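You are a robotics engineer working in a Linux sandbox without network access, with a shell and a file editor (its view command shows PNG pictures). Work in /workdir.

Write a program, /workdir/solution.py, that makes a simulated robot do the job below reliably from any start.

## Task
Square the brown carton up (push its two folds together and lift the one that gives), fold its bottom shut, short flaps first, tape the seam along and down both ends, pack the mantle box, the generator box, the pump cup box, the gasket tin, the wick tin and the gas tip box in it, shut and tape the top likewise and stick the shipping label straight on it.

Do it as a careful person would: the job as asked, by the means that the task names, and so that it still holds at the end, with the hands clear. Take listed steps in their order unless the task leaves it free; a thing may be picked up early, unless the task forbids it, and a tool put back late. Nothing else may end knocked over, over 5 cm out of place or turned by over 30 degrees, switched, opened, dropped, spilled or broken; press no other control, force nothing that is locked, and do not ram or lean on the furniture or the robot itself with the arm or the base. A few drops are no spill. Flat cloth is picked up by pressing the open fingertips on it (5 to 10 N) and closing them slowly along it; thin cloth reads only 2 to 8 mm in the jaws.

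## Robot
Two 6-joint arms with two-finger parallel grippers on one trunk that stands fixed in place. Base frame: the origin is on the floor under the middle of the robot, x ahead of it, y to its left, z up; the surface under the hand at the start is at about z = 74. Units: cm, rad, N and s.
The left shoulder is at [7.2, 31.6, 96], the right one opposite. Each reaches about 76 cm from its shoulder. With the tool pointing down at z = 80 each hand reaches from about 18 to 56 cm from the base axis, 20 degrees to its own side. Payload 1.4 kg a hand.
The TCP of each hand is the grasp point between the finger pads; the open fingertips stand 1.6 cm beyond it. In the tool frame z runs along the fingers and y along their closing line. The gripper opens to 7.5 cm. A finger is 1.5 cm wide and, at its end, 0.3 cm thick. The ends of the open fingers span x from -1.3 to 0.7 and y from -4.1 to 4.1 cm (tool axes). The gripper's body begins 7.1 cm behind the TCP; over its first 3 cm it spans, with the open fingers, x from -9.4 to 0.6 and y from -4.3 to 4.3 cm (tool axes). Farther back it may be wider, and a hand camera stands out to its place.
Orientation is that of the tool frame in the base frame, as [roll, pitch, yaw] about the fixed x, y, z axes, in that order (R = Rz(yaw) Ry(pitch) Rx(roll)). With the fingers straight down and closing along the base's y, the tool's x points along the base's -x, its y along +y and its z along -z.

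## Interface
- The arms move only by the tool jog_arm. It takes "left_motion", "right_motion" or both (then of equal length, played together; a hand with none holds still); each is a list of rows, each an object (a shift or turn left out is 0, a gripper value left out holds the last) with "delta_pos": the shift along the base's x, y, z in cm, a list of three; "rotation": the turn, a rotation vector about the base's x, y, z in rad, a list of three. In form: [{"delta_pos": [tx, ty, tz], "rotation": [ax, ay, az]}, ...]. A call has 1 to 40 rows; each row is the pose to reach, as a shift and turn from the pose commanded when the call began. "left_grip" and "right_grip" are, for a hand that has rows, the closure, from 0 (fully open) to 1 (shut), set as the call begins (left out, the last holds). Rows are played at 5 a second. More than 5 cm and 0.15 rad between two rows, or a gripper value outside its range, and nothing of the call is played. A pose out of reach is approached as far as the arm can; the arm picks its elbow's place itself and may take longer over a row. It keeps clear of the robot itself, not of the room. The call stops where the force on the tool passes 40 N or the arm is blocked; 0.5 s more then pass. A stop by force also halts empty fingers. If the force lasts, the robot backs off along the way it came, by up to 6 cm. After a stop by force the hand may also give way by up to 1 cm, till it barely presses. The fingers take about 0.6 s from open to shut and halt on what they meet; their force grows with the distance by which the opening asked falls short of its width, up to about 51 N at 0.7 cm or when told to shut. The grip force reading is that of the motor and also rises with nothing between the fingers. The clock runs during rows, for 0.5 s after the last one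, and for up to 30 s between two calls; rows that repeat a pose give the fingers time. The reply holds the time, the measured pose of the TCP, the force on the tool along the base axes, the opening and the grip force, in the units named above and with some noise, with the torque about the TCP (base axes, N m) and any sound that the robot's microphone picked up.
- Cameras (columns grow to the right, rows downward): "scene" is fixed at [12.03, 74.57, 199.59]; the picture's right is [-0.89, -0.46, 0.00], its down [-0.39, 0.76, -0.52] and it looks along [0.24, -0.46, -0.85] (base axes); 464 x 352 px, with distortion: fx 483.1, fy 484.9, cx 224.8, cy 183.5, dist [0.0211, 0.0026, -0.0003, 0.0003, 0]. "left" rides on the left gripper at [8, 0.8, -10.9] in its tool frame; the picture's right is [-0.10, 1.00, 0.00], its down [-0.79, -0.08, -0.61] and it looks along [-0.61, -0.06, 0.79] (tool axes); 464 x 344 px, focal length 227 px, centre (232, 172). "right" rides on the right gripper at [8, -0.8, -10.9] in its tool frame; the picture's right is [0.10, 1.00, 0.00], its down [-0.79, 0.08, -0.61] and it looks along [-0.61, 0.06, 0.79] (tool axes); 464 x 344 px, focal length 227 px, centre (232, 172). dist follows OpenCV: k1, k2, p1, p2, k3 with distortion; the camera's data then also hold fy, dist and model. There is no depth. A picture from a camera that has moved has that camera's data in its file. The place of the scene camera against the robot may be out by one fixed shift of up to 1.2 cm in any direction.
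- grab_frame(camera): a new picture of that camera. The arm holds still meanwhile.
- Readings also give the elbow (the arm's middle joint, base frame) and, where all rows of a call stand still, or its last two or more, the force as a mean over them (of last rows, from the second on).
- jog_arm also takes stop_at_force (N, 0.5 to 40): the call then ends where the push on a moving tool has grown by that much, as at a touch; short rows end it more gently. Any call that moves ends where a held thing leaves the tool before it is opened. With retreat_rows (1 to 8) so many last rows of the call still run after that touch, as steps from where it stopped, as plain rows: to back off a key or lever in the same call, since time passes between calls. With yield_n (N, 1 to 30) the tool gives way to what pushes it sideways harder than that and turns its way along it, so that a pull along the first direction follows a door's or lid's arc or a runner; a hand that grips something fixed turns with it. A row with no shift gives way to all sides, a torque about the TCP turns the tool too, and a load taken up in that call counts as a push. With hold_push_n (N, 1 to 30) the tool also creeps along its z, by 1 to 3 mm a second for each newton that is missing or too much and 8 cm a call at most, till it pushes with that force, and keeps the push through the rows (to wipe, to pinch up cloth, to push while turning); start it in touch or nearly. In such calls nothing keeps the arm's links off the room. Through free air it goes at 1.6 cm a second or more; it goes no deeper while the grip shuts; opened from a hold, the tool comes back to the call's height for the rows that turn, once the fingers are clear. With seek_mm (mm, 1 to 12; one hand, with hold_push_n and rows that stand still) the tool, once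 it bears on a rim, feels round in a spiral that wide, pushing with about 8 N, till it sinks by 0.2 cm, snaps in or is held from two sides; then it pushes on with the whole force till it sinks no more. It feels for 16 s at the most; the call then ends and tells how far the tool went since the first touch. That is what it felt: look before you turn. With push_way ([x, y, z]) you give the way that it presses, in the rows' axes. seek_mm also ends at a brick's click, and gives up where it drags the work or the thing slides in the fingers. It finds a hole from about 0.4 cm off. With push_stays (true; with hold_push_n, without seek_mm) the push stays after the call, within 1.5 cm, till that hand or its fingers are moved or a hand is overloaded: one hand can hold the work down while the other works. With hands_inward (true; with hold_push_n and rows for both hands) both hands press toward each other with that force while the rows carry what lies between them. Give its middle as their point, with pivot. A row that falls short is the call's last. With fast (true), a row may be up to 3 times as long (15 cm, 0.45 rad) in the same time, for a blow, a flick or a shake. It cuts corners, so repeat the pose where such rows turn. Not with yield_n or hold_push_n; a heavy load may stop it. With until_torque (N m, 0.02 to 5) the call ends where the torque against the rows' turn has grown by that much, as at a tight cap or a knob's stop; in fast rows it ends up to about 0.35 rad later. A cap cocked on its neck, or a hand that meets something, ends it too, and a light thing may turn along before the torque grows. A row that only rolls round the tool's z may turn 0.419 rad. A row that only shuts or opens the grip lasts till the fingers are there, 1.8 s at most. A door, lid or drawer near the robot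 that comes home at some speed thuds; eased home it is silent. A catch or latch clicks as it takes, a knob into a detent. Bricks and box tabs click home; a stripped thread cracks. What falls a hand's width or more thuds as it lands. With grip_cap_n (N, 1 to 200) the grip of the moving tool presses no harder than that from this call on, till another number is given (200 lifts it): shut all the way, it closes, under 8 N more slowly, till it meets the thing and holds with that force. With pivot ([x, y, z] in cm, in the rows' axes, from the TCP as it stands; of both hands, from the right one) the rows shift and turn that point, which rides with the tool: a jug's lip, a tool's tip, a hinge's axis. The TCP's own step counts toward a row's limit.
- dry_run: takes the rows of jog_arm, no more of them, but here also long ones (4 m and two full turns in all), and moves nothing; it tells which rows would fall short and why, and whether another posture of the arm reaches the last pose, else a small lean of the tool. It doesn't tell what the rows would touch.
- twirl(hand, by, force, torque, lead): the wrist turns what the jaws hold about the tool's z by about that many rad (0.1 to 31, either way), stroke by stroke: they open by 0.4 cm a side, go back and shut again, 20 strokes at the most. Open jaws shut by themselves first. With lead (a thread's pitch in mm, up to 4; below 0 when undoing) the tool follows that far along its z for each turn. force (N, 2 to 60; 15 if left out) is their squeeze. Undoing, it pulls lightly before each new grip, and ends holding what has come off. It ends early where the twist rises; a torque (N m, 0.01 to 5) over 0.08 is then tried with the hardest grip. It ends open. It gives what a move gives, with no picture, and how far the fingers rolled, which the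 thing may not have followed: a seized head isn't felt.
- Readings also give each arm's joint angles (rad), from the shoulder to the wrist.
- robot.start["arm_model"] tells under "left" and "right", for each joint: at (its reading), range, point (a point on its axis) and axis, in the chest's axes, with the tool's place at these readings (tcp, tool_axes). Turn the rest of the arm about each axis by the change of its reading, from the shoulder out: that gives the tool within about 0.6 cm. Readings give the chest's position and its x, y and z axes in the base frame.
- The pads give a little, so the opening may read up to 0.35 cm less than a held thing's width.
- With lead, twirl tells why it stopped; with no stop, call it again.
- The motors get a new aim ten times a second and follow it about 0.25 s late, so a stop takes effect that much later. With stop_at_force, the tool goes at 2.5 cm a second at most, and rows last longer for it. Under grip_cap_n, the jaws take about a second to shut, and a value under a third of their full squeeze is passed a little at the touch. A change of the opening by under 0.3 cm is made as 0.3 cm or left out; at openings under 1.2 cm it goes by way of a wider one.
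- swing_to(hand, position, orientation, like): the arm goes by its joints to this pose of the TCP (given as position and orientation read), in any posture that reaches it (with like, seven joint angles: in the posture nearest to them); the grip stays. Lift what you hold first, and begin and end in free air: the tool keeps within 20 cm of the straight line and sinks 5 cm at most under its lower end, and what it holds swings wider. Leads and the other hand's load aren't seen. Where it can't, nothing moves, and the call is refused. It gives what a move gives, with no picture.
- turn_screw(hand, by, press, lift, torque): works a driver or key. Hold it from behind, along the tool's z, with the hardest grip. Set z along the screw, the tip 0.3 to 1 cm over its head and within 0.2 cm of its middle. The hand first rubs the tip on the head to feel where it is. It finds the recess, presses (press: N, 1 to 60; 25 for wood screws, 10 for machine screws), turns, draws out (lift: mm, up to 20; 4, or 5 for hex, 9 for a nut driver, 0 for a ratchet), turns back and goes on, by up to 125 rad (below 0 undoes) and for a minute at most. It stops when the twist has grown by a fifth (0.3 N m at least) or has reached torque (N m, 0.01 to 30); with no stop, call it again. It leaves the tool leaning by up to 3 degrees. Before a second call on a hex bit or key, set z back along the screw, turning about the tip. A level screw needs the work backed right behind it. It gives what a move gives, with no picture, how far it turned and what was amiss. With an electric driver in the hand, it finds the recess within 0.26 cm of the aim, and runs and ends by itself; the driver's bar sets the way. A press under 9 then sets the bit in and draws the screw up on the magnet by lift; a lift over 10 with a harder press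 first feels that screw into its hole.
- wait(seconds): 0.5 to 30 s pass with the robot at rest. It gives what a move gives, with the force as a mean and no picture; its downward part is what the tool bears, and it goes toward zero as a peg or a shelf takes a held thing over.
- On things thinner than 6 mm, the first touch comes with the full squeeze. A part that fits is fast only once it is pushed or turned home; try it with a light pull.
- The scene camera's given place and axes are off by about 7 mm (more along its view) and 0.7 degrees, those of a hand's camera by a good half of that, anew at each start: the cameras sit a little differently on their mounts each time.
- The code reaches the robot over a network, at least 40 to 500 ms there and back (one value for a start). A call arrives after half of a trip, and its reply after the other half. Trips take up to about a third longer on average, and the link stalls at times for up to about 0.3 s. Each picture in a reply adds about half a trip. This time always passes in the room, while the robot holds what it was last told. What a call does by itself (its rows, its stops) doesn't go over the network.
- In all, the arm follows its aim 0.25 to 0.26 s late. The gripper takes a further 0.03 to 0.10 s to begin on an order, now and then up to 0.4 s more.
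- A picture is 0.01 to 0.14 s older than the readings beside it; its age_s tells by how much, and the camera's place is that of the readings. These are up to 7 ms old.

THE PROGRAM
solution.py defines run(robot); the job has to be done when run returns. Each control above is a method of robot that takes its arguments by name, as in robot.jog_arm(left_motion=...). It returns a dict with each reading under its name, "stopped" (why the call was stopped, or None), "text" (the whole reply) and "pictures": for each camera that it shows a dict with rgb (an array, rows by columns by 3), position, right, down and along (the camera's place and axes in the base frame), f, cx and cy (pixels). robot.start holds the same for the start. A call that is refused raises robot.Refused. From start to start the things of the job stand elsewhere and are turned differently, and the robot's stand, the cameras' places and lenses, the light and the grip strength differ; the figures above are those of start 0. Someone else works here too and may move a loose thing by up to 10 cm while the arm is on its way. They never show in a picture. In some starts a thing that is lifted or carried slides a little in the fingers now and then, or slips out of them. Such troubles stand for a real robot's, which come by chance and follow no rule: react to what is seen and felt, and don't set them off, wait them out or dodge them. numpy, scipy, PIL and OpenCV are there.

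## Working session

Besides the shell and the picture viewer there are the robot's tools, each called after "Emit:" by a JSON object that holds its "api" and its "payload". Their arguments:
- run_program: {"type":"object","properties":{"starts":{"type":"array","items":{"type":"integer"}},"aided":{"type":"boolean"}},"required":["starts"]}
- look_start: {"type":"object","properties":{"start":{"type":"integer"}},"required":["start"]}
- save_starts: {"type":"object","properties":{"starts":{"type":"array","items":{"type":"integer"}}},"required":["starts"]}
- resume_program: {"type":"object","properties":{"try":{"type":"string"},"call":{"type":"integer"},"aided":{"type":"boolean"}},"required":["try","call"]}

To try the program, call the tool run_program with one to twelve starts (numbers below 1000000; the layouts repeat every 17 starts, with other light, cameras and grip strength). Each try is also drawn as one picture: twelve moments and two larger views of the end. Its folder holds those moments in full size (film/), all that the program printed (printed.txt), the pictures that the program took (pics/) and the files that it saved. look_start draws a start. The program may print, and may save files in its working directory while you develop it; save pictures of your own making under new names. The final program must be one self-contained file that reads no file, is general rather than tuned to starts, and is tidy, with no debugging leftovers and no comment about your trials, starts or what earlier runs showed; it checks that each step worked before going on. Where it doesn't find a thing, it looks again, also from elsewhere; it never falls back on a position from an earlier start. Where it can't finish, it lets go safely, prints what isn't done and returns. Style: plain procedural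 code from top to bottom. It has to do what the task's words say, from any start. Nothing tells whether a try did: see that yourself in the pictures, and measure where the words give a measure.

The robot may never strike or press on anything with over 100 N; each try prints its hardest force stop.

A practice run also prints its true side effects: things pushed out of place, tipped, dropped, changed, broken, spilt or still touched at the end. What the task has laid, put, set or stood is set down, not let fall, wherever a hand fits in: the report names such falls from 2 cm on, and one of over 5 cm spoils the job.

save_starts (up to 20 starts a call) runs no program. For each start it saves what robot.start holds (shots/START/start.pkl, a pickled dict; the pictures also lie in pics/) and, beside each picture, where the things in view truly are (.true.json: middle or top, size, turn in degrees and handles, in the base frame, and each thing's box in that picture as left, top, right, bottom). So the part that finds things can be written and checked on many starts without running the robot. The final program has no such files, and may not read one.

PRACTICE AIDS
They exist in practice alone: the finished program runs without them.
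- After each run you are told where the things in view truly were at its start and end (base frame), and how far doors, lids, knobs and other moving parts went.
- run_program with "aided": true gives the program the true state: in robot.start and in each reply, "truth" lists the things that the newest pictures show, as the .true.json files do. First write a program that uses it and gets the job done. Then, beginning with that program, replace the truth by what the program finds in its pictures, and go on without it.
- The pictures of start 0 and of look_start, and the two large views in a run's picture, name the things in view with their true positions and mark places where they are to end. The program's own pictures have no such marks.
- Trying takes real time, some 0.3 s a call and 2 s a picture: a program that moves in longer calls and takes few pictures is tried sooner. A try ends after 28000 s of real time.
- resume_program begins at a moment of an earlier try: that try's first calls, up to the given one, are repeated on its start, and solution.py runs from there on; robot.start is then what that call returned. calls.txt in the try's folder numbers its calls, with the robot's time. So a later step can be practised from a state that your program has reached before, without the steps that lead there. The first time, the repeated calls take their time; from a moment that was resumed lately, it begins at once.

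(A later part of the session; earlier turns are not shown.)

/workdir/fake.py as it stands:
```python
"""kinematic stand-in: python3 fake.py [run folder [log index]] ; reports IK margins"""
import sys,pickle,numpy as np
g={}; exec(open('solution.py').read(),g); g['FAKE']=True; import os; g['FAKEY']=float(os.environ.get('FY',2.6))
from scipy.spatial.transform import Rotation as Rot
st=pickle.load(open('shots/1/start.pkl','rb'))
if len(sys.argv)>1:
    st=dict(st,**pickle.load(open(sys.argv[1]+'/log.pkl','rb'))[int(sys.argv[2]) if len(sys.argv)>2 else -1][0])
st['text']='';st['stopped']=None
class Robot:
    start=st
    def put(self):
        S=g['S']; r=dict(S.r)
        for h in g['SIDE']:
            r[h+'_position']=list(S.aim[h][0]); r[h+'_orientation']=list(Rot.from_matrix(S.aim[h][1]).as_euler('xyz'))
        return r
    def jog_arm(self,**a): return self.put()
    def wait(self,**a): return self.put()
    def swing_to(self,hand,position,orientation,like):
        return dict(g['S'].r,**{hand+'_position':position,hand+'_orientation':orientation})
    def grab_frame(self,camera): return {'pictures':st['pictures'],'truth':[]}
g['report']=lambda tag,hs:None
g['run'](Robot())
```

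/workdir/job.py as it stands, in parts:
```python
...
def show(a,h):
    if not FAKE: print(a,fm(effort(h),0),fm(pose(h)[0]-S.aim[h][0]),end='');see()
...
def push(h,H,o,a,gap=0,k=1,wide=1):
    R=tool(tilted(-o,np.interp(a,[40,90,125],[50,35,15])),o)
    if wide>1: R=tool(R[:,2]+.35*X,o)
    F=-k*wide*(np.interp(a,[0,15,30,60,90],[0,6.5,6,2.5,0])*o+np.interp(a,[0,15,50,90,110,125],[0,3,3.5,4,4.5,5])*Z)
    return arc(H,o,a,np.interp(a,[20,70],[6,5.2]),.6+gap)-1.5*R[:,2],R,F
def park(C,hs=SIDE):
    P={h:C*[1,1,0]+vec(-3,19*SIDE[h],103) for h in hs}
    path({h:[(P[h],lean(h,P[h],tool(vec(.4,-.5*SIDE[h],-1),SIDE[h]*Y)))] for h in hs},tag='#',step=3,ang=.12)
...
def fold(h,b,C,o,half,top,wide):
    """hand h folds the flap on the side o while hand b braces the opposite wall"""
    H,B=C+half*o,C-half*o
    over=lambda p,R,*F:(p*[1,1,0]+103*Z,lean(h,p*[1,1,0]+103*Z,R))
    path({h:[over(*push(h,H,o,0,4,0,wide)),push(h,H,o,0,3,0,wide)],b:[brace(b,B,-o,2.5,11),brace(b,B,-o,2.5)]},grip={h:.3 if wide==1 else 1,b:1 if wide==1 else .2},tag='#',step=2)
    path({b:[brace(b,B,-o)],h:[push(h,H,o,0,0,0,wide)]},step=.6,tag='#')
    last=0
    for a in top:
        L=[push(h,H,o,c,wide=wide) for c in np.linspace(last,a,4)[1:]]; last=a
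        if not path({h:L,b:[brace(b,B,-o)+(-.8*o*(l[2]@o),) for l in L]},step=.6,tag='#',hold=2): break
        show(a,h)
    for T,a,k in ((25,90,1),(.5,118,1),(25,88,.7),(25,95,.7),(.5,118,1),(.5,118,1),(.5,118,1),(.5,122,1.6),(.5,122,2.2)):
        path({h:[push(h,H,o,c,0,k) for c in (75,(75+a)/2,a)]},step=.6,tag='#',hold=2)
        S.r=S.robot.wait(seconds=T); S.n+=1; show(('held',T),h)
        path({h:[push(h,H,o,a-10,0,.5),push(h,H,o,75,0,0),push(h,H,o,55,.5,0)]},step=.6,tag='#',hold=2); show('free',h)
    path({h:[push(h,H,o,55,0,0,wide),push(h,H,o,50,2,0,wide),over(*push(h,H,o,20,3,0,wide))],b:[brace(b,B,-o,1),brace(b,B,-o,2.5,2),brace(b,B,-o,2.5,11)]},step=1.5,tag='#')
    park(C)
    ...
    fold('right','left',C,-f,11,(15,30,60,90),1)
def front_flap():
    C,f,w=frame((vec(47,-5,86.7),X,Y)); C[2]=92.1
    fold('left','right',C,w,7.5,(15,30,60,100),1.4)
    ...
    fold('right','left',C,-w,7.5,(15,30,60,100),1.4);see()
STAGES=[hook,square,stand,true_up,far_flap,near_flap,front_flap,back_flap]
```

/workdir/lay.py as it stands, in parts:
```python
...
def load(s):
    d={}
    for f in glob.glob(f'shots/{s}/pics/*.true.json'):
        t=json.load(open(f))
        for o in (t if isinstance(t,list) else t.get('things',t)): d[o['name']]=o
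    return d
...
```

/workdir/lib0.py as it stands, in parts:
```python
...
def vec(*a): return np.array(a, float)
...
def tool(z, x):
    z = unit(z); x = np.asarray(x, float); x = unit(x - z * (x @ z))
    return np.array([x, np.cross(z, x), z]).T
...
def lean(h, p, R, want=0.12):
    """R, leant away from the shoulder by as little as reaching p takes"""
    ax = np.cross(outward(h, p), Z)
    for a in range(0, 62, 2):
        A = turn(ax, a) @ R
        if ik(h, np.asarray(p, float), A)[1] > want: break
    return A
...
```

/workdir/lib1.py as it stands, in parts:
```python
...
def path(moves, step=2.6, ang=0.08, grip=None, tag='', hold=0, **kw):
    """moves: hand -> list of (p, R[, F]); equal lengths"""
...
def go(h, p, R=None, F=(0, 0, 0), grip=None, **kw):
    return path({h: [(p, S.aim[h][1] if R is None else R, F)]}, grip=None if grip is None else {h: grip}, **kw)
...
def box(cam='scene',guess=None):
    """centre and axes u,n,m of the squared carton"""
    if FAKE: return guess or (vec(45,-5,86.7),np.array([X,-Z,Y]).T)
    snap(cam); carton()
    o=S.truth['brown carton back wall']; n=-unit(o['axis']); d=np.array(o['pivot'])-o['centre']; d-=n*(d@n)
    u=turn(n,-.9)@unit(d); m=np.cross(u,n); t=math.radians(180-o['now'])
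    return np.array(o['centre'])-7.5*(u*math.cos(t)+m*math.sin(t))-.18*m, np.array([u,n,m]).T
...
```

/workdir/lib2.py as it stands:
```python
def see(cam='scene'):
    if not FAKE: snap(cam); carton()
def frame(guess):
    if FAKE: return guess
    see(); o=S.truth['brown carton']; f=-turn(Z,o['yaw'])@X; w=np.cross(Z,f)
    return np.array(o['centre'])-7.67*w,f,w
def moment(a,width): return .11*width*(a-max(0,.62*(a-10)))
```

Emit:
{"api": "resume_program", "payload": {"try": "runs/063_start1", "call": 47, "aided": true}}

```text
start 1: the program ran to its end; ended at 290 s after 58 calls; force stops 0; side effects: none; picture: runs/066_start1/film.png
truly, at the start (base frame, cm): brown carton middle [51.4, 10.1, 74.2], turned -88.0 degrees; mantle box middle [43.4, 39.2, 76.7], turned 67.0 degrees; brown carton inside top [46.9, 9.9, 81.8], turned -88.0 degrees; generator box middle [63.7, 32.1, 76.4], turned 68.0 degrees; pump cup box middle [47.1, 49.1, 76.6], turned 72.0 degrees; gasket tin middle [53.0, 35.1, 76.4], turned 67.0 degrees; wick tin middle [56.9, 45.4, 76.8], turned 72.0 degrees; gas tip box middle [67.6, 42.4, 76.5], turned 72.0 degrees; shipping label middle [54.4, -39.9, 82.7], turned -89.0 degrees; brown carton back bottom flap middle [43.0, -5.2, 75.1], turned to 0.0 degrees (shut 90.0, open 0.0); brown carton front bottom flap middle [42.5, 9.8, 74.2], turned to 0.0 degrees (shut 90.0, open 0.0); brown carton left bottom flap middle [42.8, 13.3, 74.8], turned to 0.0 degrees (shut 90.0, open 0.0); brown carton back wall middle [51.9, -4.9, 75.1], turned to 178.0 degrees (shut 90.0, open 0.0); brown carton left wall middle [51.3, 13.6, 74.8], turned to 2.0 degrees (shut 90.0, open 0.0); brown carton back top flap middle [60.7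, -4.7, 75.1], turned to 0.0 degrees (shut 90.0, open 0.0); red tape gun middle [53.5, -24.4, 78.1], turned 1.0 degrees
truly, at the end (base frame, cm): brown carton middle [38.9, -0.1, 86.6], turned -171.0 degrees; mantle box middle [43.4, 39.2, 76.7], turned 67.0 degrees; generator box middle [63.7, 32.1, 76.4], turned 68.0 degrees; pump cup box middle [47.1, 49.1, 76.6], turned 72.0 degrees; gasket tin middle [53.0, 35.1, 76.4], turned 67.0 degrees; wick tin middle [56.9, 45.4, 76.8], turned 72.0 degrees; gas tip box middle [67.6, 42.4, 76.5], turned 72.0 degrees; shipping label middle [54.4, -39.9, 82.7], turned -89.0 degrees; brown carton back bottom flap middle [40.6, -15.8, 95.5], turned to -6.3 degrees (shut 90.0, open 0.0); brown carton front bottom flap middle [38.9, -0.1, 95.5], turned to 0.1 degrees (shut 90.0, open 0.0); brown carton back wall middle [40.6, -15.4, 86.6], turned to 92.8 degrees (shut 90.0, open 0.0); brown carton right bottom flap middle [32.3, -9.1, 92.5], turned to 72.0 degrees (shut 90.0, open 0.0); brown carton left bottom flap middle [47.3, -6.4, 92.8], turned to 67.7 degrees (shut 90.0, open 0.0); brown carton left wall middle [50.8, -6.0, 86.6], turned to 87.2 degrees (shut 90.0, open 0.0); brown carton right wall middle [28.7, -9.5, 86.6], turned to 87.2 degrees (shut 90.0, open 0.0); brown carton back top flap middle [40.6, -15.3, 77.8], turned to 0.9 degrees (shut 90.0, open 0.0)
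truly, parts that move: brown carton back bottom flap turns from 90 (shut) to 0 (open) degrees: 0 at the start, -6.3 to 0 on the way, -6.3 at the end; brown carton front bottom flap turns from 90 (shut) to 0 (open) degrees: 0 at the start, 0 to 0.1 on the way, 0.1 at the end; brown carton left bottom flap turns from 90 (shut) to 0 (open) degrees: 0 at the start, 0 to 68 on the way, 67.7 at the end; brown carton back wall turns from 90 (shut) to 0 (open) degrees: 178 at the start, 92.6 to 178 on the way, 92.8 at the end; brown carton left wall turns from 90 (shut) to 0 (open) degrees: 2 at the start, 2 to 87.4 on the way, 87.2 at the end; brown carton back top flap turns from 90 (shut) to 0 (open) degrees: 0 at the start, 0 to 0.9 on the way, 0.9 at the end; brown carton right bottom flap turns from 90 (shut) to 0 (open) degrees: -1.3 at the start, -1.3 to 121 on the way, 72 at the end; brown carton right wall turns from 90 (shut) to 0 (open) degrees: 87.4 at the start, 87.2 to 87.4 on the way, 87.2 at the end
-- near_flap 47
   T 48 bbf=-6 rw=87 lbf=68 | carton [45.0 1.4 86.6] y-173 t90
15 [5 1 -2] [0.2 -0.0 -0.4]   T 52 rbf=18 lw=87 lbf=68 rw=87 bbf=-6 | carton [44.7 0.8 86.6] y-170 t90
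30 [4 1 -2] [0.3 -0.1 -0.4]   T 54 rbf=32 lw=87 lbf=68 rw=87 bbf=-6 | carton [44.7 0.8 86.6] y-170 t90
60 [1 0 -2] [0.2 -0.1 -0.1]   T 56 rbf=58 lw=87 lbf=68 rw=87 bbf=-6 | carton [44.7 0.8 86.6] y-170 t90
90 [-1 -0 -2] [0.2 -0.0 -0.0]   T 58 rbf=86 lw=87 lbf=68 rw=87 bbf=-6 | carton [44.7 0.8 86.6] y-170 t90
('held', 25) [-1 -0 -2] [0.2 -0.1 -0.2]   T 61 rbf=87 lw=87 lbf=68 rw=87 bbf=-6 | carton [44.6 0.7 86.6] y-170 t90
free [-0 -1 1] [-0.1 -0.1 -0.1]   T 63 rbf=51 lw=87 lbf=68 rw=87 bbf=-6 | carton [44.6 0.7 86.6] y-170 t90
('held', 0.5) [-1 -0 -2] [0.1 -0.3 -0.5]   T 66 rbf=116 lw=87 lbf=68 rw=87 bbf=-6 | carton [44.6 0.7 86.6] y-170 t90
free [0 -0 1] [-0.1 -0.0 0.0]   T 68 rbf=65 lw=87 lbf=67 rw=87 bbf=-6 | carton [44.3 0.7 86.6] y-171 t90
('held', 25) [0 -0 -1] [-0.5 -0.2 -0.6]   T 71 rbf=90 lw=87 lbf=67 rw=87 bbf=-6 | carton [44.4 0.7 86.6] y-171 t90
free [-0 -0 1] [-0.1 -0.0 -0.0]   T 73 rbf=65 lw=87 lbf=67 rw=87 bbf=-6 | carton [44.4 0.6 86.6] y-171 t90
('held', 25) [0 -0 -1] [-0.6 -0.3 -0.6]   T 76 rbf=97 lw=87 lbf=67 rw=87 bbf=-6 | carton [44.4 0.6 86.6] y-171 t90
free [-1 -1 1] [-0.1 -0.1 -0.1]   T 78 rbf=65 lw=87 lbf=67 rw=87 bbf=-6 | carton [44.4 0.6 86.6] y-171 t90
('held', 0.5) [-1 -0 -2] [-0.1 -0.4 -0.6]   T 81 rbf=117 lw=87 lbf=67 rw=87 bbf=-6 | carton [44.4 0.6 86.6] y-171 t90
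free [0 -0 1] [-0.1 -0.0 -0.0]   T 83 rbf=68 lw=87 lbf=67 rw=87 bbf=-6 | carton [44.1 0.7 86.6] y-171 t90
('held', 0.5) [-0 -0 -2] [-0.4 -0.2 -0.7]   T 86 rbf=118 lw=87 lbf=67 rw=87 bbf=-6 | carton [43.9 0.7 86.6] y-171 t90
free [0 0 0] [-0.0 -0.0 0.1]   T 88 rbf=70 lw=87 lbf=67 rw=87 bbf=-6 | carton [43.9 0.7 86.6] y-171 t90
('held', 0.5) [0 -0 -2] [-0.5 -0.3 -0.6]   T 91 rbf=118 lw=87 lbf=67 rw=87 bbf=-6 | carton [44.0 0.8 86.6] y-171 t90
free [-1 -1 2] [-0.1 -0.1 0.0]   T 93 rbf=70 lw=87 lbf=67 rw=87 bbf=-6 | carton [44.0 0.7 86.6] y-171 t90
('held', 0.5) [-1 0 -1] [-0.6 -0.6 -1.7]   T 96 rbf=121 lw=87 rw=87 lbf=67 bbf=-6 | carton [41.7 0.6 86.6] y-169 t90
free [-0 -0 1] [-0.2 -0.1 0.0]   T 98 rbf=72 lw=87 lbf=67 bbf=-6 rw=87 | carton [41.7 0.6 86.6] y-169 t90
('held', 0.5) [-0 0 -1] [-1.5 -1.0 -2.5]   T 101 rbf=84 lw=87 rw=87 lbf=68 bbf=-6 | carton [38.9 -0.1 86.6] y-171 t90
free [0 -0 0] [-0.1 -0.0 0.0]   T 103 rbf=72 lw=87 bbf=-6 lbf=68 rw=87 | carton [38.9 -0.1 86.6] y-171 t90
```

```bash
cd /workdir
python3 - <<'E'
s=open('job.py').read()
a=s.index("    for T,a,k in"); b=s.index("    path({h:[push(h,H,o,55,0,0,wide),")
s=s[:a]+s[b:].replace("push(h,H,o,55,0,0,wide)","push(h,H,o,75,0,0,wide)")
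s=s.replace("def front_flap():",'''def crimp(sg):
    C,f,w=frame((vec(47,-5,86.7),X,Y)); C[2]=91.8; o=sg*f; H=C+11*o-3.6*w
    R=lean('right',H-3*o+5*Z,tool(-Z-.06*w,-w))
    def at(d,wd): return H-(wd/2-.9)*o-d*Z-1.6*R[:,2],R
    path({'right':[at(-9,7),at(-4,7)]},grip={'right':.07},tag='#')
    go('right',*at(3.6,7),-2*Z,step=.6,tag='#',hold=2);show('down','right')
    for wd in (5.5,4,2.8):
        go('right',*at(3.8,wd),-2*Z,step=.6,tag='p',hold=4,grip=1-wd/7.5,grip_cap_n=12);show(wd,'right')
    go('right',*at(3,6.5),step=.6,tag='#',grip=.13)
    path({'right':[at(-3,6.5),at(-9,6.5)]},step=1,tag='#');see()
def crimps(): crimp(-1);crimp(1);park(vec(45,-5,0))
def front_flap():''').replace("near_flap,front_flap,","near_flap,crimps,front_flap,")
open('job.py','w').write(s)
E
python3 mk.py runs/063_start1 far_flap crimps | grep -v CLOSE
```

```text
-- near_flap 47
-- crimps 55
MARGIN -0.11 right # 55 [38.5 -8.6 102.4] [0.69 0.61 0.85 1.65 1.63 -0.88]
MARGIN -0.11 right # 61 [38.3 -8.6 102.4] [0.70 0.60 0.87 1.64 1.63 -0.87]
MARGIN -0.10 right # 62 [54.8 -8.8 102.3] [0.51 0.99 0.24 1.52 1.66 -1.07]
MARGIN -0.12 right # 68 [55.1 -8.8 102.3] [0.51 0.99 0.24 1.52 1.66 -1.07]
resume call 47
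```

```bash
cd /workdir; python3 - <<'E'
s=open('job.py').read()
s=s.replace("""    R=lean('right',H-3*o+5*Z,tool(-Z-.06*w,-w))
    def at(d,wd): return H-(wd/2-.9)*o-d*Z-1.6*R[:,2],R""","""    def at(d,wd):
        p=H-(wd/2-.9)*o-d*Z; R=lean('right',p+1.6*Z,tool(-Z-.06*w,-w),.08); return p-1.6*R[:,2],R""")
open('job.py','w').write(s)
E
python3 mk.py runs/063_start1 far_flap crimps | grep -v CLOSE
```

```text
-- near_flap 47
-- crimps 55
resume call 47
```

Emit:
{"api": "resume_program", "payload": {"try": "runs/063_start1", "call": 47, "aided": true}}

```text
start 1: the program ran to its end; ended at 182 s after 40 calls; force stops 0; side effects: none; picture: runs/067_start1/film.png
truly, at the start (base frame, cm): brown carton middle [51.4, 10.1, 74.2], turned -88.0 degrees; mantle box middle [43.4, 39.2, 76.7], turned 67.0 degrees; brown carton inside top [46.9, 9.9, 81.8], turned -88.0 degrees; generator box middle [63.7, 32.1, 76.4], turned 68.0 degrees; pump cup box middle [47.1, 49.1, 76.6], turned 72.0 degrees; gasket tin middle [53.0, 35.1, 76.4], turned 67.0 degrees; wick tin middle [56.9, 45.4, 76.8], turned 72.0 degrees; gas tip box middle [67.6, 42.4, 76.5], turned 72.0 degrees; shipping label middle [54.4, -39.9, 82.7], turned -89.0 degrees; brown carton back bottom flap middle [43.0, -5.2, 75.1], turned to 0.0 degrees (shut 90.0, open 0.0); brown carton front bottom flap middle [42.5, 9.8, 74.2], turned to 0.0 degrees (shut 90.0, open 0.0); brown carton left bottom flap middle [42.8, 13.3, 74.8], turned to 0.0 degrees (shut 90.0, open 0.0); brown carton back wall middle [51.9, -4.9, 75.1], turned to 178.0 degrees (shut 90.0, open 0.0); brown carton left wall middle [51.3, 13.6, 74.8], turned to 2.0 degrees (shut 90.0, open 0.0); brown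 carton back top flap middle [60.7, -4.7, 75.1], turned to 0.0 degrees (shut 90.0, open 0.0); red tape gun middle [53.5, -24.4, 78.1], turned 1.0 degrees
truly, at the end (base frame, cm): brown carton middle [44.3, 0.8, 86.6], turned -167.0 degrees; mantle box middle [43.4, 39.2, 76.7], turned 67.0 degrees; generator box middle [63.7, 32.1, 76.4], turned 68.0 degrees; pump cup box middle [47.1, 49.1, 76.6], turned 72.0 degrees; gasket tin middle [53.0, 35.1, 76.4], turned 67.0 degrees; wick tin middle [56.9, 45.4, 76.8], turned 72.0 degrees; gas tip box middle [67.6, 42.4, 76.5], turned 72.0 degrees; shipping label middle [54.4, -39.9, 82.7], turned -89.0 degrees; brown carton back bottom flap middle [47.2, -14.7, 95.5], turned to -6.3 degrees (shut 90.0, open 0.0); brown carton front bottom flap middle [44.3, 0.8, 95.5], turned to -0.2 degrees (shut 90.0, open 0.0); brown carton right bottom flap middle [37.4, -8.7, 94.1], turned to 44.1 degrees (shut 90.0, open 0.0); brown carton back wall middle [47.1, -14.3, 86.6], turned to 92.5 degrees (shut 90.0, open 0.0); brown carton right wall middle [34.8, -9.2, 86.6], turned to 87.5 degrees (shut 90.0, open 0.0); brown carton left bottom flap middle [52.9, -4.9, 91.3], turned to 90.7 degrees (shut 90.0, open 0.0); brown carton back top flap middle [47.1, -14.2, 77.8], turned to 1.0 degrees (shut 90.0, open 0.0); brown carton left wall middle [56.6, -4.2, 86.6], turned to 87.5 degrees (shut 90.0, open 0.0)
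truly, parts that move: brown carton back bottom flap turns from 90 (shut) to 0 (open) degrees: 0 at the start, -6.3 to 0 on the way, -6.3 at the end; brown carton front bottom flap turns from 90 (shut) to 0 (open) degrees: 0 at the start, -0.2 to 0.1 on the way, -0.2 at the end; brown carton left bottom flap turns from 90 (shut) to 0 (open) degrees: 0 at the start, 0 to 160.3 on the way, 90.7 at the end; brown carton back wall turns from 90 (shut) to 0 (open) degrees: 178 at the start, 92.3 to 178 on the way, 92.5 at the end; brown carton left wall turns from 90 (shut) to 0 (open) degrees: 2 at the start, 2 to 87.7 on the way, 87.5 at the end; brown carton back top flap turns from 90 (shut) to 0 (open) degrees: 0 at the start, 0 to 1 on the way, 1 at the end; brown carton right bottom flap turns from 90 (shut) to 0 (open) degrees: -1.3 at the start, -1.3 to 85.6 on the way, 44.1 at the end; brown carton right wall turns from 90 (shut) to 0 (open) degrees: 87.4 at the start, 87.2 to 87.5 on the way, 87.5 at the end
-- near_flap 47
   T 48 bbf=-6 rw=87 lbf=68 | carton [45.0 1.4 86.6] y-173 t90
15 [4 0 -1] [0.2 -0.1 -0.4]   T 52 rbf=18 lw=87 lbf=68 rw=87 bbf=-6 | carton [44.7 0.9 86.6] y-170 t90
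30 [5 1 -3] [0.2 -0.1 -0.3]   T 54 rbf=31 lw=87 lbf=68 rw=87 bbf=-6 | carton [44.7 0.9 86.6] y-170 t90
60 [1 0 -2] [0.2 -0.1 -0.1]   T 56 rbf=58 lw=87 lbf=68 rw=87 bbf=-6 | carton [44.7 0.8 86.6] y-170 t90
90 [-1 -0 -3] [0.2 -0.1 -0.0]   T 58 rbf=86 lw=87 lbf=68 rw=87 bbf=-6 | carton [44.7 0.8 86.6] y-170 t90
-- crimps 60
   T 61 bbf=-6 rbf=44 lbf=68 rw=87 lw=87 | carton [44.7 0.8 86.6] y-170 t90
down [1 -0 -3] [0.0 0.1 0.1]   T 64 rbf=53 rw=87 bbf=-6 lbf=68 | carton [44.7 0.8 86.6] y-170 t90
65 p r p[37.5 -11.6 89.5] e[-0.1 0.2 -0.1] a[1 0 0] F[3 1 2] w6.05  
5.5 [0 -0 -1] [-0.1 0.2 -0.1]   T 66 rw=87 rbf=59 bbf=-6 lbf=67 | carton [44.0 0.9 87.0] y-168 t90
67 p r p[36.9 -11.7 89.4] e[0.0 0.3 -0.2] a[1 0 0] F[4 2 2] w5.99  
4 [0 -0 -1] [0.0 0.3 -0.2]   T 68 rw=87 rbf=60 bbf=-6 lbf=67 | carton [43.5 0.8 87.3] y-168 t90
69 p r p[36.6 -11.7 89.4] e[0.3 0.3 -0.2] a[1 -0 -0] F[5 3 3] w5.99  
2.8 [-0 -0 -1] [0.3 0.3 -0.2]   T 70 rw=87 rbf=61 bbf=-6 lbf=67 | carton [43.2 0.8 87.4] y-169 t89
   T 73 rbf=44 bbf=-6 rw=87 lbf=67 | carton [44.1 1.0 86.6] y-168 t90
   T 74 rbf=44 bbf=-6 rw=87 lbf=67 | carton [44.1 1.0 86.6] y-168 t90
down [1 -0 -3] [0.0 0.0 0.2]   T 77 lbf=125 lw=87 bbf=-6 rbf=44 | carton [44.1 1.0 86.6] y-168 t90
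78 p r p[54.8 -8.2 89.7] e[-0.3 -0.0 0.2] a[-0 1 0] F[-6 -2 2] w5.61  
5.5 [1 0 -2] [-0.3 -0.0 0.2]   T 79 lbf=130 lw=88 bbf=-6 rbf=44 | carton [44.0 0.8 86.6] y-167 t90
80 p r p[55.4 -8.2 89.6] e[-0.3 -0.1 0.1] a[-0 1 0] F[2 2 0] w4.05  
4 [1 -0 -1] [-0.3 -0.1 0.1]   T 81 lbf=145 lw=88 bbf=-6 | carton [43.7 0.7 86.7] y-167 t90
82 p r p[56.0 -8.0 89.4] e[-0.3 -0.0 -0.1] a[-0 1 -0] F[-2 0 -0] w2.73 stopped in row 5 (right hand): the held thing left the tool; the commanded pose is now the measured one 
2.8 [0 0 0] [0.0 0.0 0.0]   T 83 lbf=160 lw=88 bbf=-6 | carton [43.5 0.7 86.6] y-167 t90
   T 86 bbf=-6 lbf=91 lw=88 rbf=44 | carton [44.3 0.8 86.6] y-167 t90
```

```bash
cd /workdir
python3 - <<'E'
s=open('job.py').read()
a=s.index("def crimp("); b=s.index("def front_flap")
s=s[:a]+'''def crimp(sg):
    C,f,w=frame((vec(47,-5,86.7),X,Y)); C[2]=91.8; o=sg*f; H=C+11*o-3.6*w
    def at(d,x):
        p=H-x*o-d*Z; R=lean('right',p+1.6*Z,tool(-Z-.06*w,-w),.08); return p-1.6*R[:,2],R
    path({'right':[at(-10,1.1),at(-5,1.1)]},grip={'right':.3},tag='#')
    path({'right':[at(-2,1.1)+(-1*Z,),at(0,1.5)+(-2*Z,),at(3.8,1.9)+(-3*Z,)]},step=.6,tag='#',hold=2);show('down','right')
    go('right',*at(3.8,1.1),-2*Z,step=.6,tag='#',hold=4,grip=1-3/7.5,grip_cap_n=12);show('shut','right')
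    go('right',*at(3,1.7),step=.6,tag='#',grip=.3)
    path({'right':[at(-3,1.5),at(-10,1.5)]},step=1,tag='#');see()
def crimps(): crimp(-1);crimp(1);park(vec(45,-5,0))
'''+s[b:]
open('job.py','w').write(s)
E
python3 mk.py runs/067_start1 near_flap | grep -v CLOSE
```

```text
-- crimps 60
-- front_flap 71
-- back_flap 79
resume call 60
```

Emit:
{"api": "resume_program", "payload": {"try": "runs/067_start1", "call": 60, "aided": true}}

```text
start 1: the program ran to its end; ended at 224 s after 46 calls; force stops 0; side effects: none; picture: runs/068_start1/film.png
truly, at the start (base frame, cm): brown carton middle [51.4, 10.1, 74.2], turned -88.0 degrees; mantle box middle [43.4, 39.2, 76.7], turned 67.0 degrees; brown carton inside top [46.9, 9.9, 81.8], turned -88.0 degrees; generator box middle [63.7, 32.1, 76.4], turned 68.0 degrees; pump cup box middle [47.1, 49.1, 76.6], turned 72.0 degrees; gasket tin middle [53.0, 35.1, 76.4], turned 67.0 degrees; wick tin middle [56.9, 45.4, 76.8], turned 72.0 degrees; gas tip box middle [67.6, 42.4, 76.5], turned 72.0 degrees; shipping label middle [54.4, -39.9, 82.7], turned -89.0 degrees; brown carton back bottom flap middle [43.0, -5.2, 75.1], turned to 0.0 degrees (shut 90.0, open 0.0); brown carton front bottom flap middle [42.5, 9.8, 74.2], turned to 0.0 degrees (shut 90.0, open 0.0); brown carton left bottom flap middle [42.8, 13.3, 74.8], turned to 0.0 degrees (shut 90.0, open 0.0); brown carton back wall middle [51.9, -4.9, 75.1], turned to 178.0 degrees (shut 90.0, open 0.0); brown carton left wall middle [51.3, 13.6, 74.8], turned to 2.0 degrees (shut 90.0, open 0.0); brown carton back top flap middle [60.7, -4.7, 75.1], turned to 0.0 degrees (shut 90.0, open 0.0); red tape gun middle [53.5, -24.4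, 78.1], turned 1.0 degrees
truly, at the end (base frame, cm): brown carton middle [46.2, 0.5, 86.6], turned -168.0 degrees; mantle box middle [43.4, 39.2, 76.7], turned 67.0 degrees; generator box middle [63.7, 32.1, 76.4], turned 68.0 degrees; pump cup box middle [47.1, 49.1, 76.6], turned 72.0 degrees; gasket tin middle [53.0, 35.1, 76.4], turned 67.0 degrees; wick tin middle [56.9, 45.4, 76.8], turned 72.0 degrees; gas tip box middle [67.6, 42.4, 76.5], turned 72.0 degrees; shipping label middle [54.4, -39.9, 82.7], turned -89.0 degrees; brown carton front bottom flap middle [46.6, -1.4, 95.0], turned to 30.7 degrees (shut 90.0, open 0.0); brown carton back bottom flap middle [48.9, -11.8, 94.3], turned to 47.5 degrees (shut 90.0, open 0.0); brown carton back wall middle [49.5, -14.5, 86.6], turned to 90.1 degrees (shut 90.0, open 0.0); brown carton right bottom flap middle [40.6, -8.6, 91.5], turned to 86.7 degrees (shut 90.0, open 0.0); brown carton left bottom flap middle [55.0, -5.4, 91.5], turned to 86.7 degrees (shut 90.0, open 0.0); brown carton right wall middle [36.9, -9.4, 86.6], turned to 89.9 degrees (shut 90.0, open 0.0); brown carton left wall middle [58.8, -4.6, 86.6], turned to 89.9 degrees (shut 90.0, open 0.0); red tape gun middle [53.5, -24.4, 78.1], turned 1.0 degrees
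truly, parts that move: brown carton back bottom flap turns from 90 (shut) to 0 (open) degrees: 0 at the start, -6.3 to 90.3 on the way, 47.5 at the end; brown carton front bottom flap turns from 90 (shut) to 0 (open) degrees: 0 at the start, 0 to 73.5 on the way, 30.7 at the end; brown carton left bottom flap turns from 90 (shut) to 0 (open) degrees: 0 at the start, 0 to 154.8 on the way, 86.7 at the end; brown carton back wall turns from 90 (shut) to 0 (open) degrees: 178 at the start, 90.1 to 178 on the way, 90.1 at the end; brown carton left wall turns from 90 (shut) to 0 (open) degrees: 2 at the start, 2 to 89.9 on the way, 89.9 at the end; brown carton back top flap turns from 90 (shut) to 0 (open) degrees: 0 at the start, 0 to 0.8 on the way, 0.8 at the end; brown carton right bottom flap turns from 90 (shut) to 0 (open) degrees: -1.3 at the start, -1.3 to 143.2 on the way, 86.7 at the end; brown carton right wall turns from 90 (shut) to 0 (open) degrees: 87.4 at the start, 87.2 to 89.9 on the way, 89.9 at the end
-- crimps 60
   T 61 bbf=-6 rbf=44 lbf=68 rw=87 lw=87 | carton [44.7 0.8 86.6] y-170 t90
down [0 -0 -4] [-0.1 -0.0 0.1]   T 64 rbf=125 rw=87 bbf=-6 lbf=68 | carton [44.8 0.7 86.6] y-170 t90
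65 # r p[37.0 -11.9 89.5] e[0.1 0.0 -0.1] a[0 -0 -0] F[-0 0 -1] w3.00 stopped in row 6 (right hand): the held thing left the tool; the commanded pose is now the measured one 
shut [0 0 0] [0.0 0.0 0.0]   T 66 rbf=143 rw=87 bbf=-6 lbf=67 | carton [44.9 0.9 86.6] y-169 t90
   T 69 rbf=79 bbf=-6 rw=87 lbf=67 | carton [44.6 0.9 86.6] y-170 t90
   T 70 rbf=79 bbf=-6 rw=87 lbf=67 | carton [44.6 0.9 86.6] y-170 t90
down [-0 -0 -3] [0.0 0.1 0.1]   T 73 lbf=133 lw=87 bbf=-6 rbf=79 | carton [44.6 1.0 86.6] y-169 t90
shut [1 -0 -2] [-0.0 0.2 0.1]   T 75 lbf=155 lw=87 bbf=-6 rbf=79 | carton [44.0 0.8 86.6] y-169 t90
   T 78 bbf=-6 lbf=95 lw=87 rbf=79 | carton [44.8 0.7 86.6] y-168 t90
-- front_flap 79
   T 80 bbf=-6 rbf=79 rw=87 lbf=95 | carton [44.8 0.7 86.6] y-168 t90 | gun [53.5 -24.4 78.1] y1 t0
15 [-0 -5 -1] [-0.1 -1.0 -0.7]   T 84 fbf=18 bbf=-3 rbf=79 lbf=89 lw=87 rw=87 | carton [44.7 1.4 89.0] y-168 t99
30 [1 -5 -3] [-0.1 -0.8 -0.4]   T 86 fbf=27 rbf=79 lbf=88 lw=87 rw=87 | carton [44.8 1.1 89.3] y-168 t101
60 [4 -5 -8] [0.0 -0.0 1.0]   T 88 fbf=30 rbf=80 lbf=88 lw=87 rw=87 | carton [45.6 -0.1 88.6] y-170 t100
100 [0 -1 -7] [0.8 0.4 0.8]   T 90 fbf=74 bbf=-4 rbf=88 lbf=89 rw=87 lw=87 | carton [46.7 0.1 86.6] y-170 t91
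-- back_flap 92
   T 93 bbf=-4 fbf=36 rbf=82 lbf=88 rw=88 lw=88 | carton [45.8 0.3 86.6] y-168 t90
15 [-1 7 -3] [-0.9 0.4 -0.8]   T 97 bbf=18 fbf=30 rbf=83 lbf=86 rw=89 | carton [45.9 0.4 86.6] y-168 t90
30 [-1 7 -4] [-0.6 0.4 -0.5]   T 99 bbf=30 fbf=30 rbf=84 lbf=84 rw=90 | carton [45.9 0.4 86.6] y-168 t90
60 [1 3 -5] [-0.7 0.3 -0.3]   T 101 bbf=56 fbf=31 rbf=88 lbf=87 rw=90 | carton [45.9 0.3 86.6] y-168 t90
100 [1 -0 -6] [-0.6 0.3 0.2]   T 103 bbf=90 fbf=31 rbf=90 lbf=90 rw=90 lw=90 | carton [45.9 0.3 86.6] y-168 t90
   T 106 fbf=31 bbf=48 rbf=87 lbf=87 rw=90 lw=90 | carton [46.2 0.5 86.6] y-168 t90
```

```bash
cd /workdir
ls v | head -50; ls runs/044_start1/pics runs/035*/pics runs/016*/pics| head -60; cat an5.py | head -40
```

```text
all1.png
all2.png
lay.png
m.png
s0_left.png
s0_right.png
s0_scene.png
runs/016_start1/pics:
000_left.json
000_left.png
000_right.json
000_right.png
000_scene.json
000_scene.png

runs/035_start1/pics:
000_left.json
000_left.png
000_right.json
000_right.png
000_scene.json
000_scene.png

runs/044_start1/pics:
000_left.json
000_left.png
000_right.json
000_right.png
000_scene.json
000_scene.png
001_scene.json
001_scene.png
003_right.json
003_right.png
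006_right.json
006_right.png
013_right.json
013_right.png
016_scene.json
016_scene.png
017_right.json
017_right.png
exec(open('lib0.py').read())
def gunpose(roller,d,lam,sig,a):
    # d: travel direction; lam: handle leans toward d
    l=math.radians(lam); f=-Z*math.cos(l)-d*math.sin(l); t=-d*math.cos(l)+Z*math.sin(l); s=np.cross(f,t)
    g=math.radians(sig)
    return roller-a*f+2.8*t, tool(f*math.sin(g)-s*math.cos(g),-f*math.cos(g)-s*math.sin(g))
def keys(c,phi,top):
    d=-turn(Z,phi)@X; c=vec(*c,top)
    return d,[(c-12.6*d-5.5*Z,(5,12)),(c-12.6*d-2.5*Z,(5,22)),(c-12.4*d+.8*Z,(10,45)),(c-6*d+1.2*Z,(10,60)),(c+1.2*Z,(10,60)),(c+11*d+1.2*Z,(20,60)),(c+12.6*d-5.5*Z,(45,60)),(c+12.6*d-5.5*Z,(15,22))]
if __name__=='__main__':
  for sig in (10,25,40):
   for phi in (-15,0,15):
    for c in [(45,0),(45,-8),(48,0),(48,-8),(45,6)]:
        out=[]
        for top in (92.4,84.9):
            d,K=keys(c,phi,top)
            ms=[max(ik('right',*gunpose(r,d,l,sig,19.5))[1] for l in np.linspace(*ls,6)) for r,ls in K]
            out.append('%5.2f@%d'%(min(ms),np.argmin(ms)))
        print(sig,phi,c,*out,end=' | ')
    print()
```

```bash
cd /workdir; python3 mont.py v/m.png 3 1.1 runs/044_start1/pics/003_right.png runs/044_start1/pics/006_right.png runs/044_start1/pics/017_right.png; ls -la v/m.png m.png 2>/dev/null; cat mont.py; grep -l "ongun" e*.py; python3 -c "
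import json
for o in json.load(open('shots/1/pics/000_scene.true.json')) if isinstance(json.load(open('shots/1/pics/000_scene.true.json')),list) else []:
    if 'gun' in o['name'] or 'label' in o['name'] or 'tape' in o['name']: print(o)"
```

```text
-rw-r--r-- 1 agent agent 702485 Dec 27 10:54 v/m.png
import sys,cv2,numpy as np
out=sys.argv[1];cols=int(sys.argv[2]);sc=float(sys.argv[3])
ims=[]
for f in sys.argv[4:]:
    im=cv2.imread(f)
    im=cv2.resize(im,None,fx=sc,fy=sc,interpolation=cv2.INTER_CUBIC if sc>1 else cv2.INTER_AREA)
    cv2.putText(im,f.split('/')[-1][:-4],(3,14),0,0.5,(0,255,255),1)
    ims.append(im)
H=max(i.shape[0] for i in ims);W=max(i.shape[1] for i in ims)
ims=[cv2.copyMakeBorder(i,0,H-i.shape[0],0,W-i.shape[1],0) for i in ims]
while len(ims)%cols: ims.append(ims[0]*0)
cv2.imwrite(out,np.vstack([np.hstack(ims[i:i+cols]) for i in range(0,len(ims),cols)]))
```

View /workdir/v/m.png

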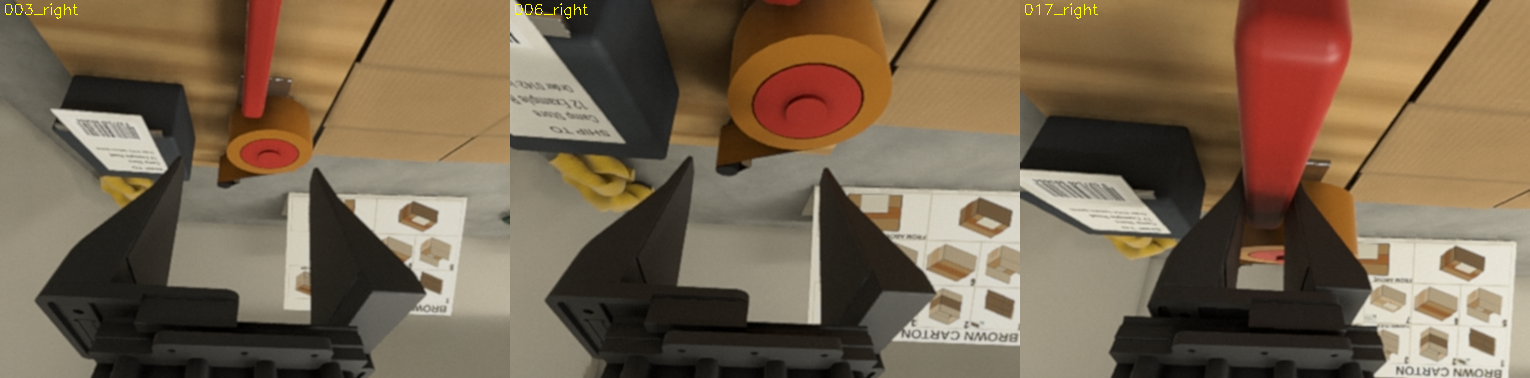

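```bash
cd /workdir; sed -n '/^def run/,$p' runs/044_start1/solution.py; cat runs/044_start1/printed.txt | cut -c1-220| head -30; python3 - <<'E'
import json,glob
for f in ['shots/1/pics/000_scene.true.json']+glob.glob('runs/044_start1/pics/*true*'):
    d=json.load(open(f)); d=d if isinstance(d,list) else d.get('things',d)
    for o in d:
        if 'gun' in str(o) or 'label' in str(o): print(o)
E
```

```text
def run(robot):
    init(robot)
    snap('scene'); print(S.truth['red tape gun'])
    r,f,t=gun()
    p,R=ongun(r,f,t)
    go('right',p-12*R[:,2]+3*Z,R,grip=0,tag='a')
    save('g1','right')
    go('right',p+9*Z+8*f,R,tag='b')
    save('g2','right')
    path({'right':[(p-5*R[:,2],R)]},tag='#')
    go('right',p,R,step=.6,hold=2);trim('right')
    grip('right',1,hold=5)
    save('g3','right');print(S.truth.get('red tape gun'))
    go('right',p+8*Z,R,step=.8,hold=3)
    snap('scene');print(S.truth.get('red tape gun'))
    save('g4','right');print(S.truth.get('red tape gun'))
    print(S.r['right_wrist_torque'])
{'name': 'red tape gun', 'centre': [53.5, -24.4, 78.1], 'size': [30.7, 12.5, 5.8], 'yaw': 1.0, 'tilt': 0, 'foot_top_z': [75.2, 81.0], 'handles': [[44.2, -26.3, 78.1]]}
2 a r p[42.2 -26.9 91.4] e[-0.0 -0.0 -0.1] a[-0 0 0] F[2 0 3] w7.50  
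4 b r p[56.1 -26.6 87.1] e[-0.1 0.0 -0.0] a[-0 0 0] F[-10 -0 -0] w7.50  
7  r p[48.1 -26.7 78.0] e[-0.1 0.0 -0.1] a[-0 0 0] F[-5 -0 3] w7.50  
10 grip r p[48.1 -26.8 78.1] e[-0.1 -0.0 -0.0] a[0 0 0] F[4 0 -0] w2.18  
{'name': 'red tape gun', 'centre': [53.5, -24.9, 78.2], 'size': [30.7, 12.5, 5.8], 'yaw': 1.0, 'tilt': 1, 'foot_top_z': [75.1, 81.2], 'handles': [[44.2, -26.8, 78.1]]}
12  r p[46.0 -27.0 84.1] e[-2.2 -0.3 -2.0] a[-0 5 0] F[0 1 -7] w2.18  
{'name': 'red tape gun', 'centre': [51.3, -25.1, 83.5], 'size': [30.7, 12.5, 5.8], 'yaw': 1.0, 'tilt': 5, 'foot_top_z': [79.2, 87.9], 'handles': [[42.1, -27.0, 84.4]]}
{'name': 'red tape gun', 'centre': [51.4, -25.1, 83.5], 'size': [30.7, 12.5, 5.8], 'yaw': 1.0, 'tilt': 5, 'foot_top_z': [79.2, 87.9], 'handles': [[42.1, -27.0, 84.4]]}
[-0.06, 0.25, 0.01]
{'name': 'shipping label', 'centre': [54.4, -39.9, 82.7], 'size': [7.6, 11.4, 0.0], 'yaw': -89.0, 'tilt': 0, 'foot_top_z': [82.6, 82.8], 'box': [264, 45, 303, 70]}
{'name': 'red tape gun', 'centre': [53.5, -24.4, 78.1], 'size': [30.7, 12.5, 5.8], 'yaw': 1.0, 'tilt': 0, 'foot_top_z': [75.2, 81.0], 'handles': [[44.2, -26.3, 78.1]], 'box': [231, 65, 295, 113]}
```

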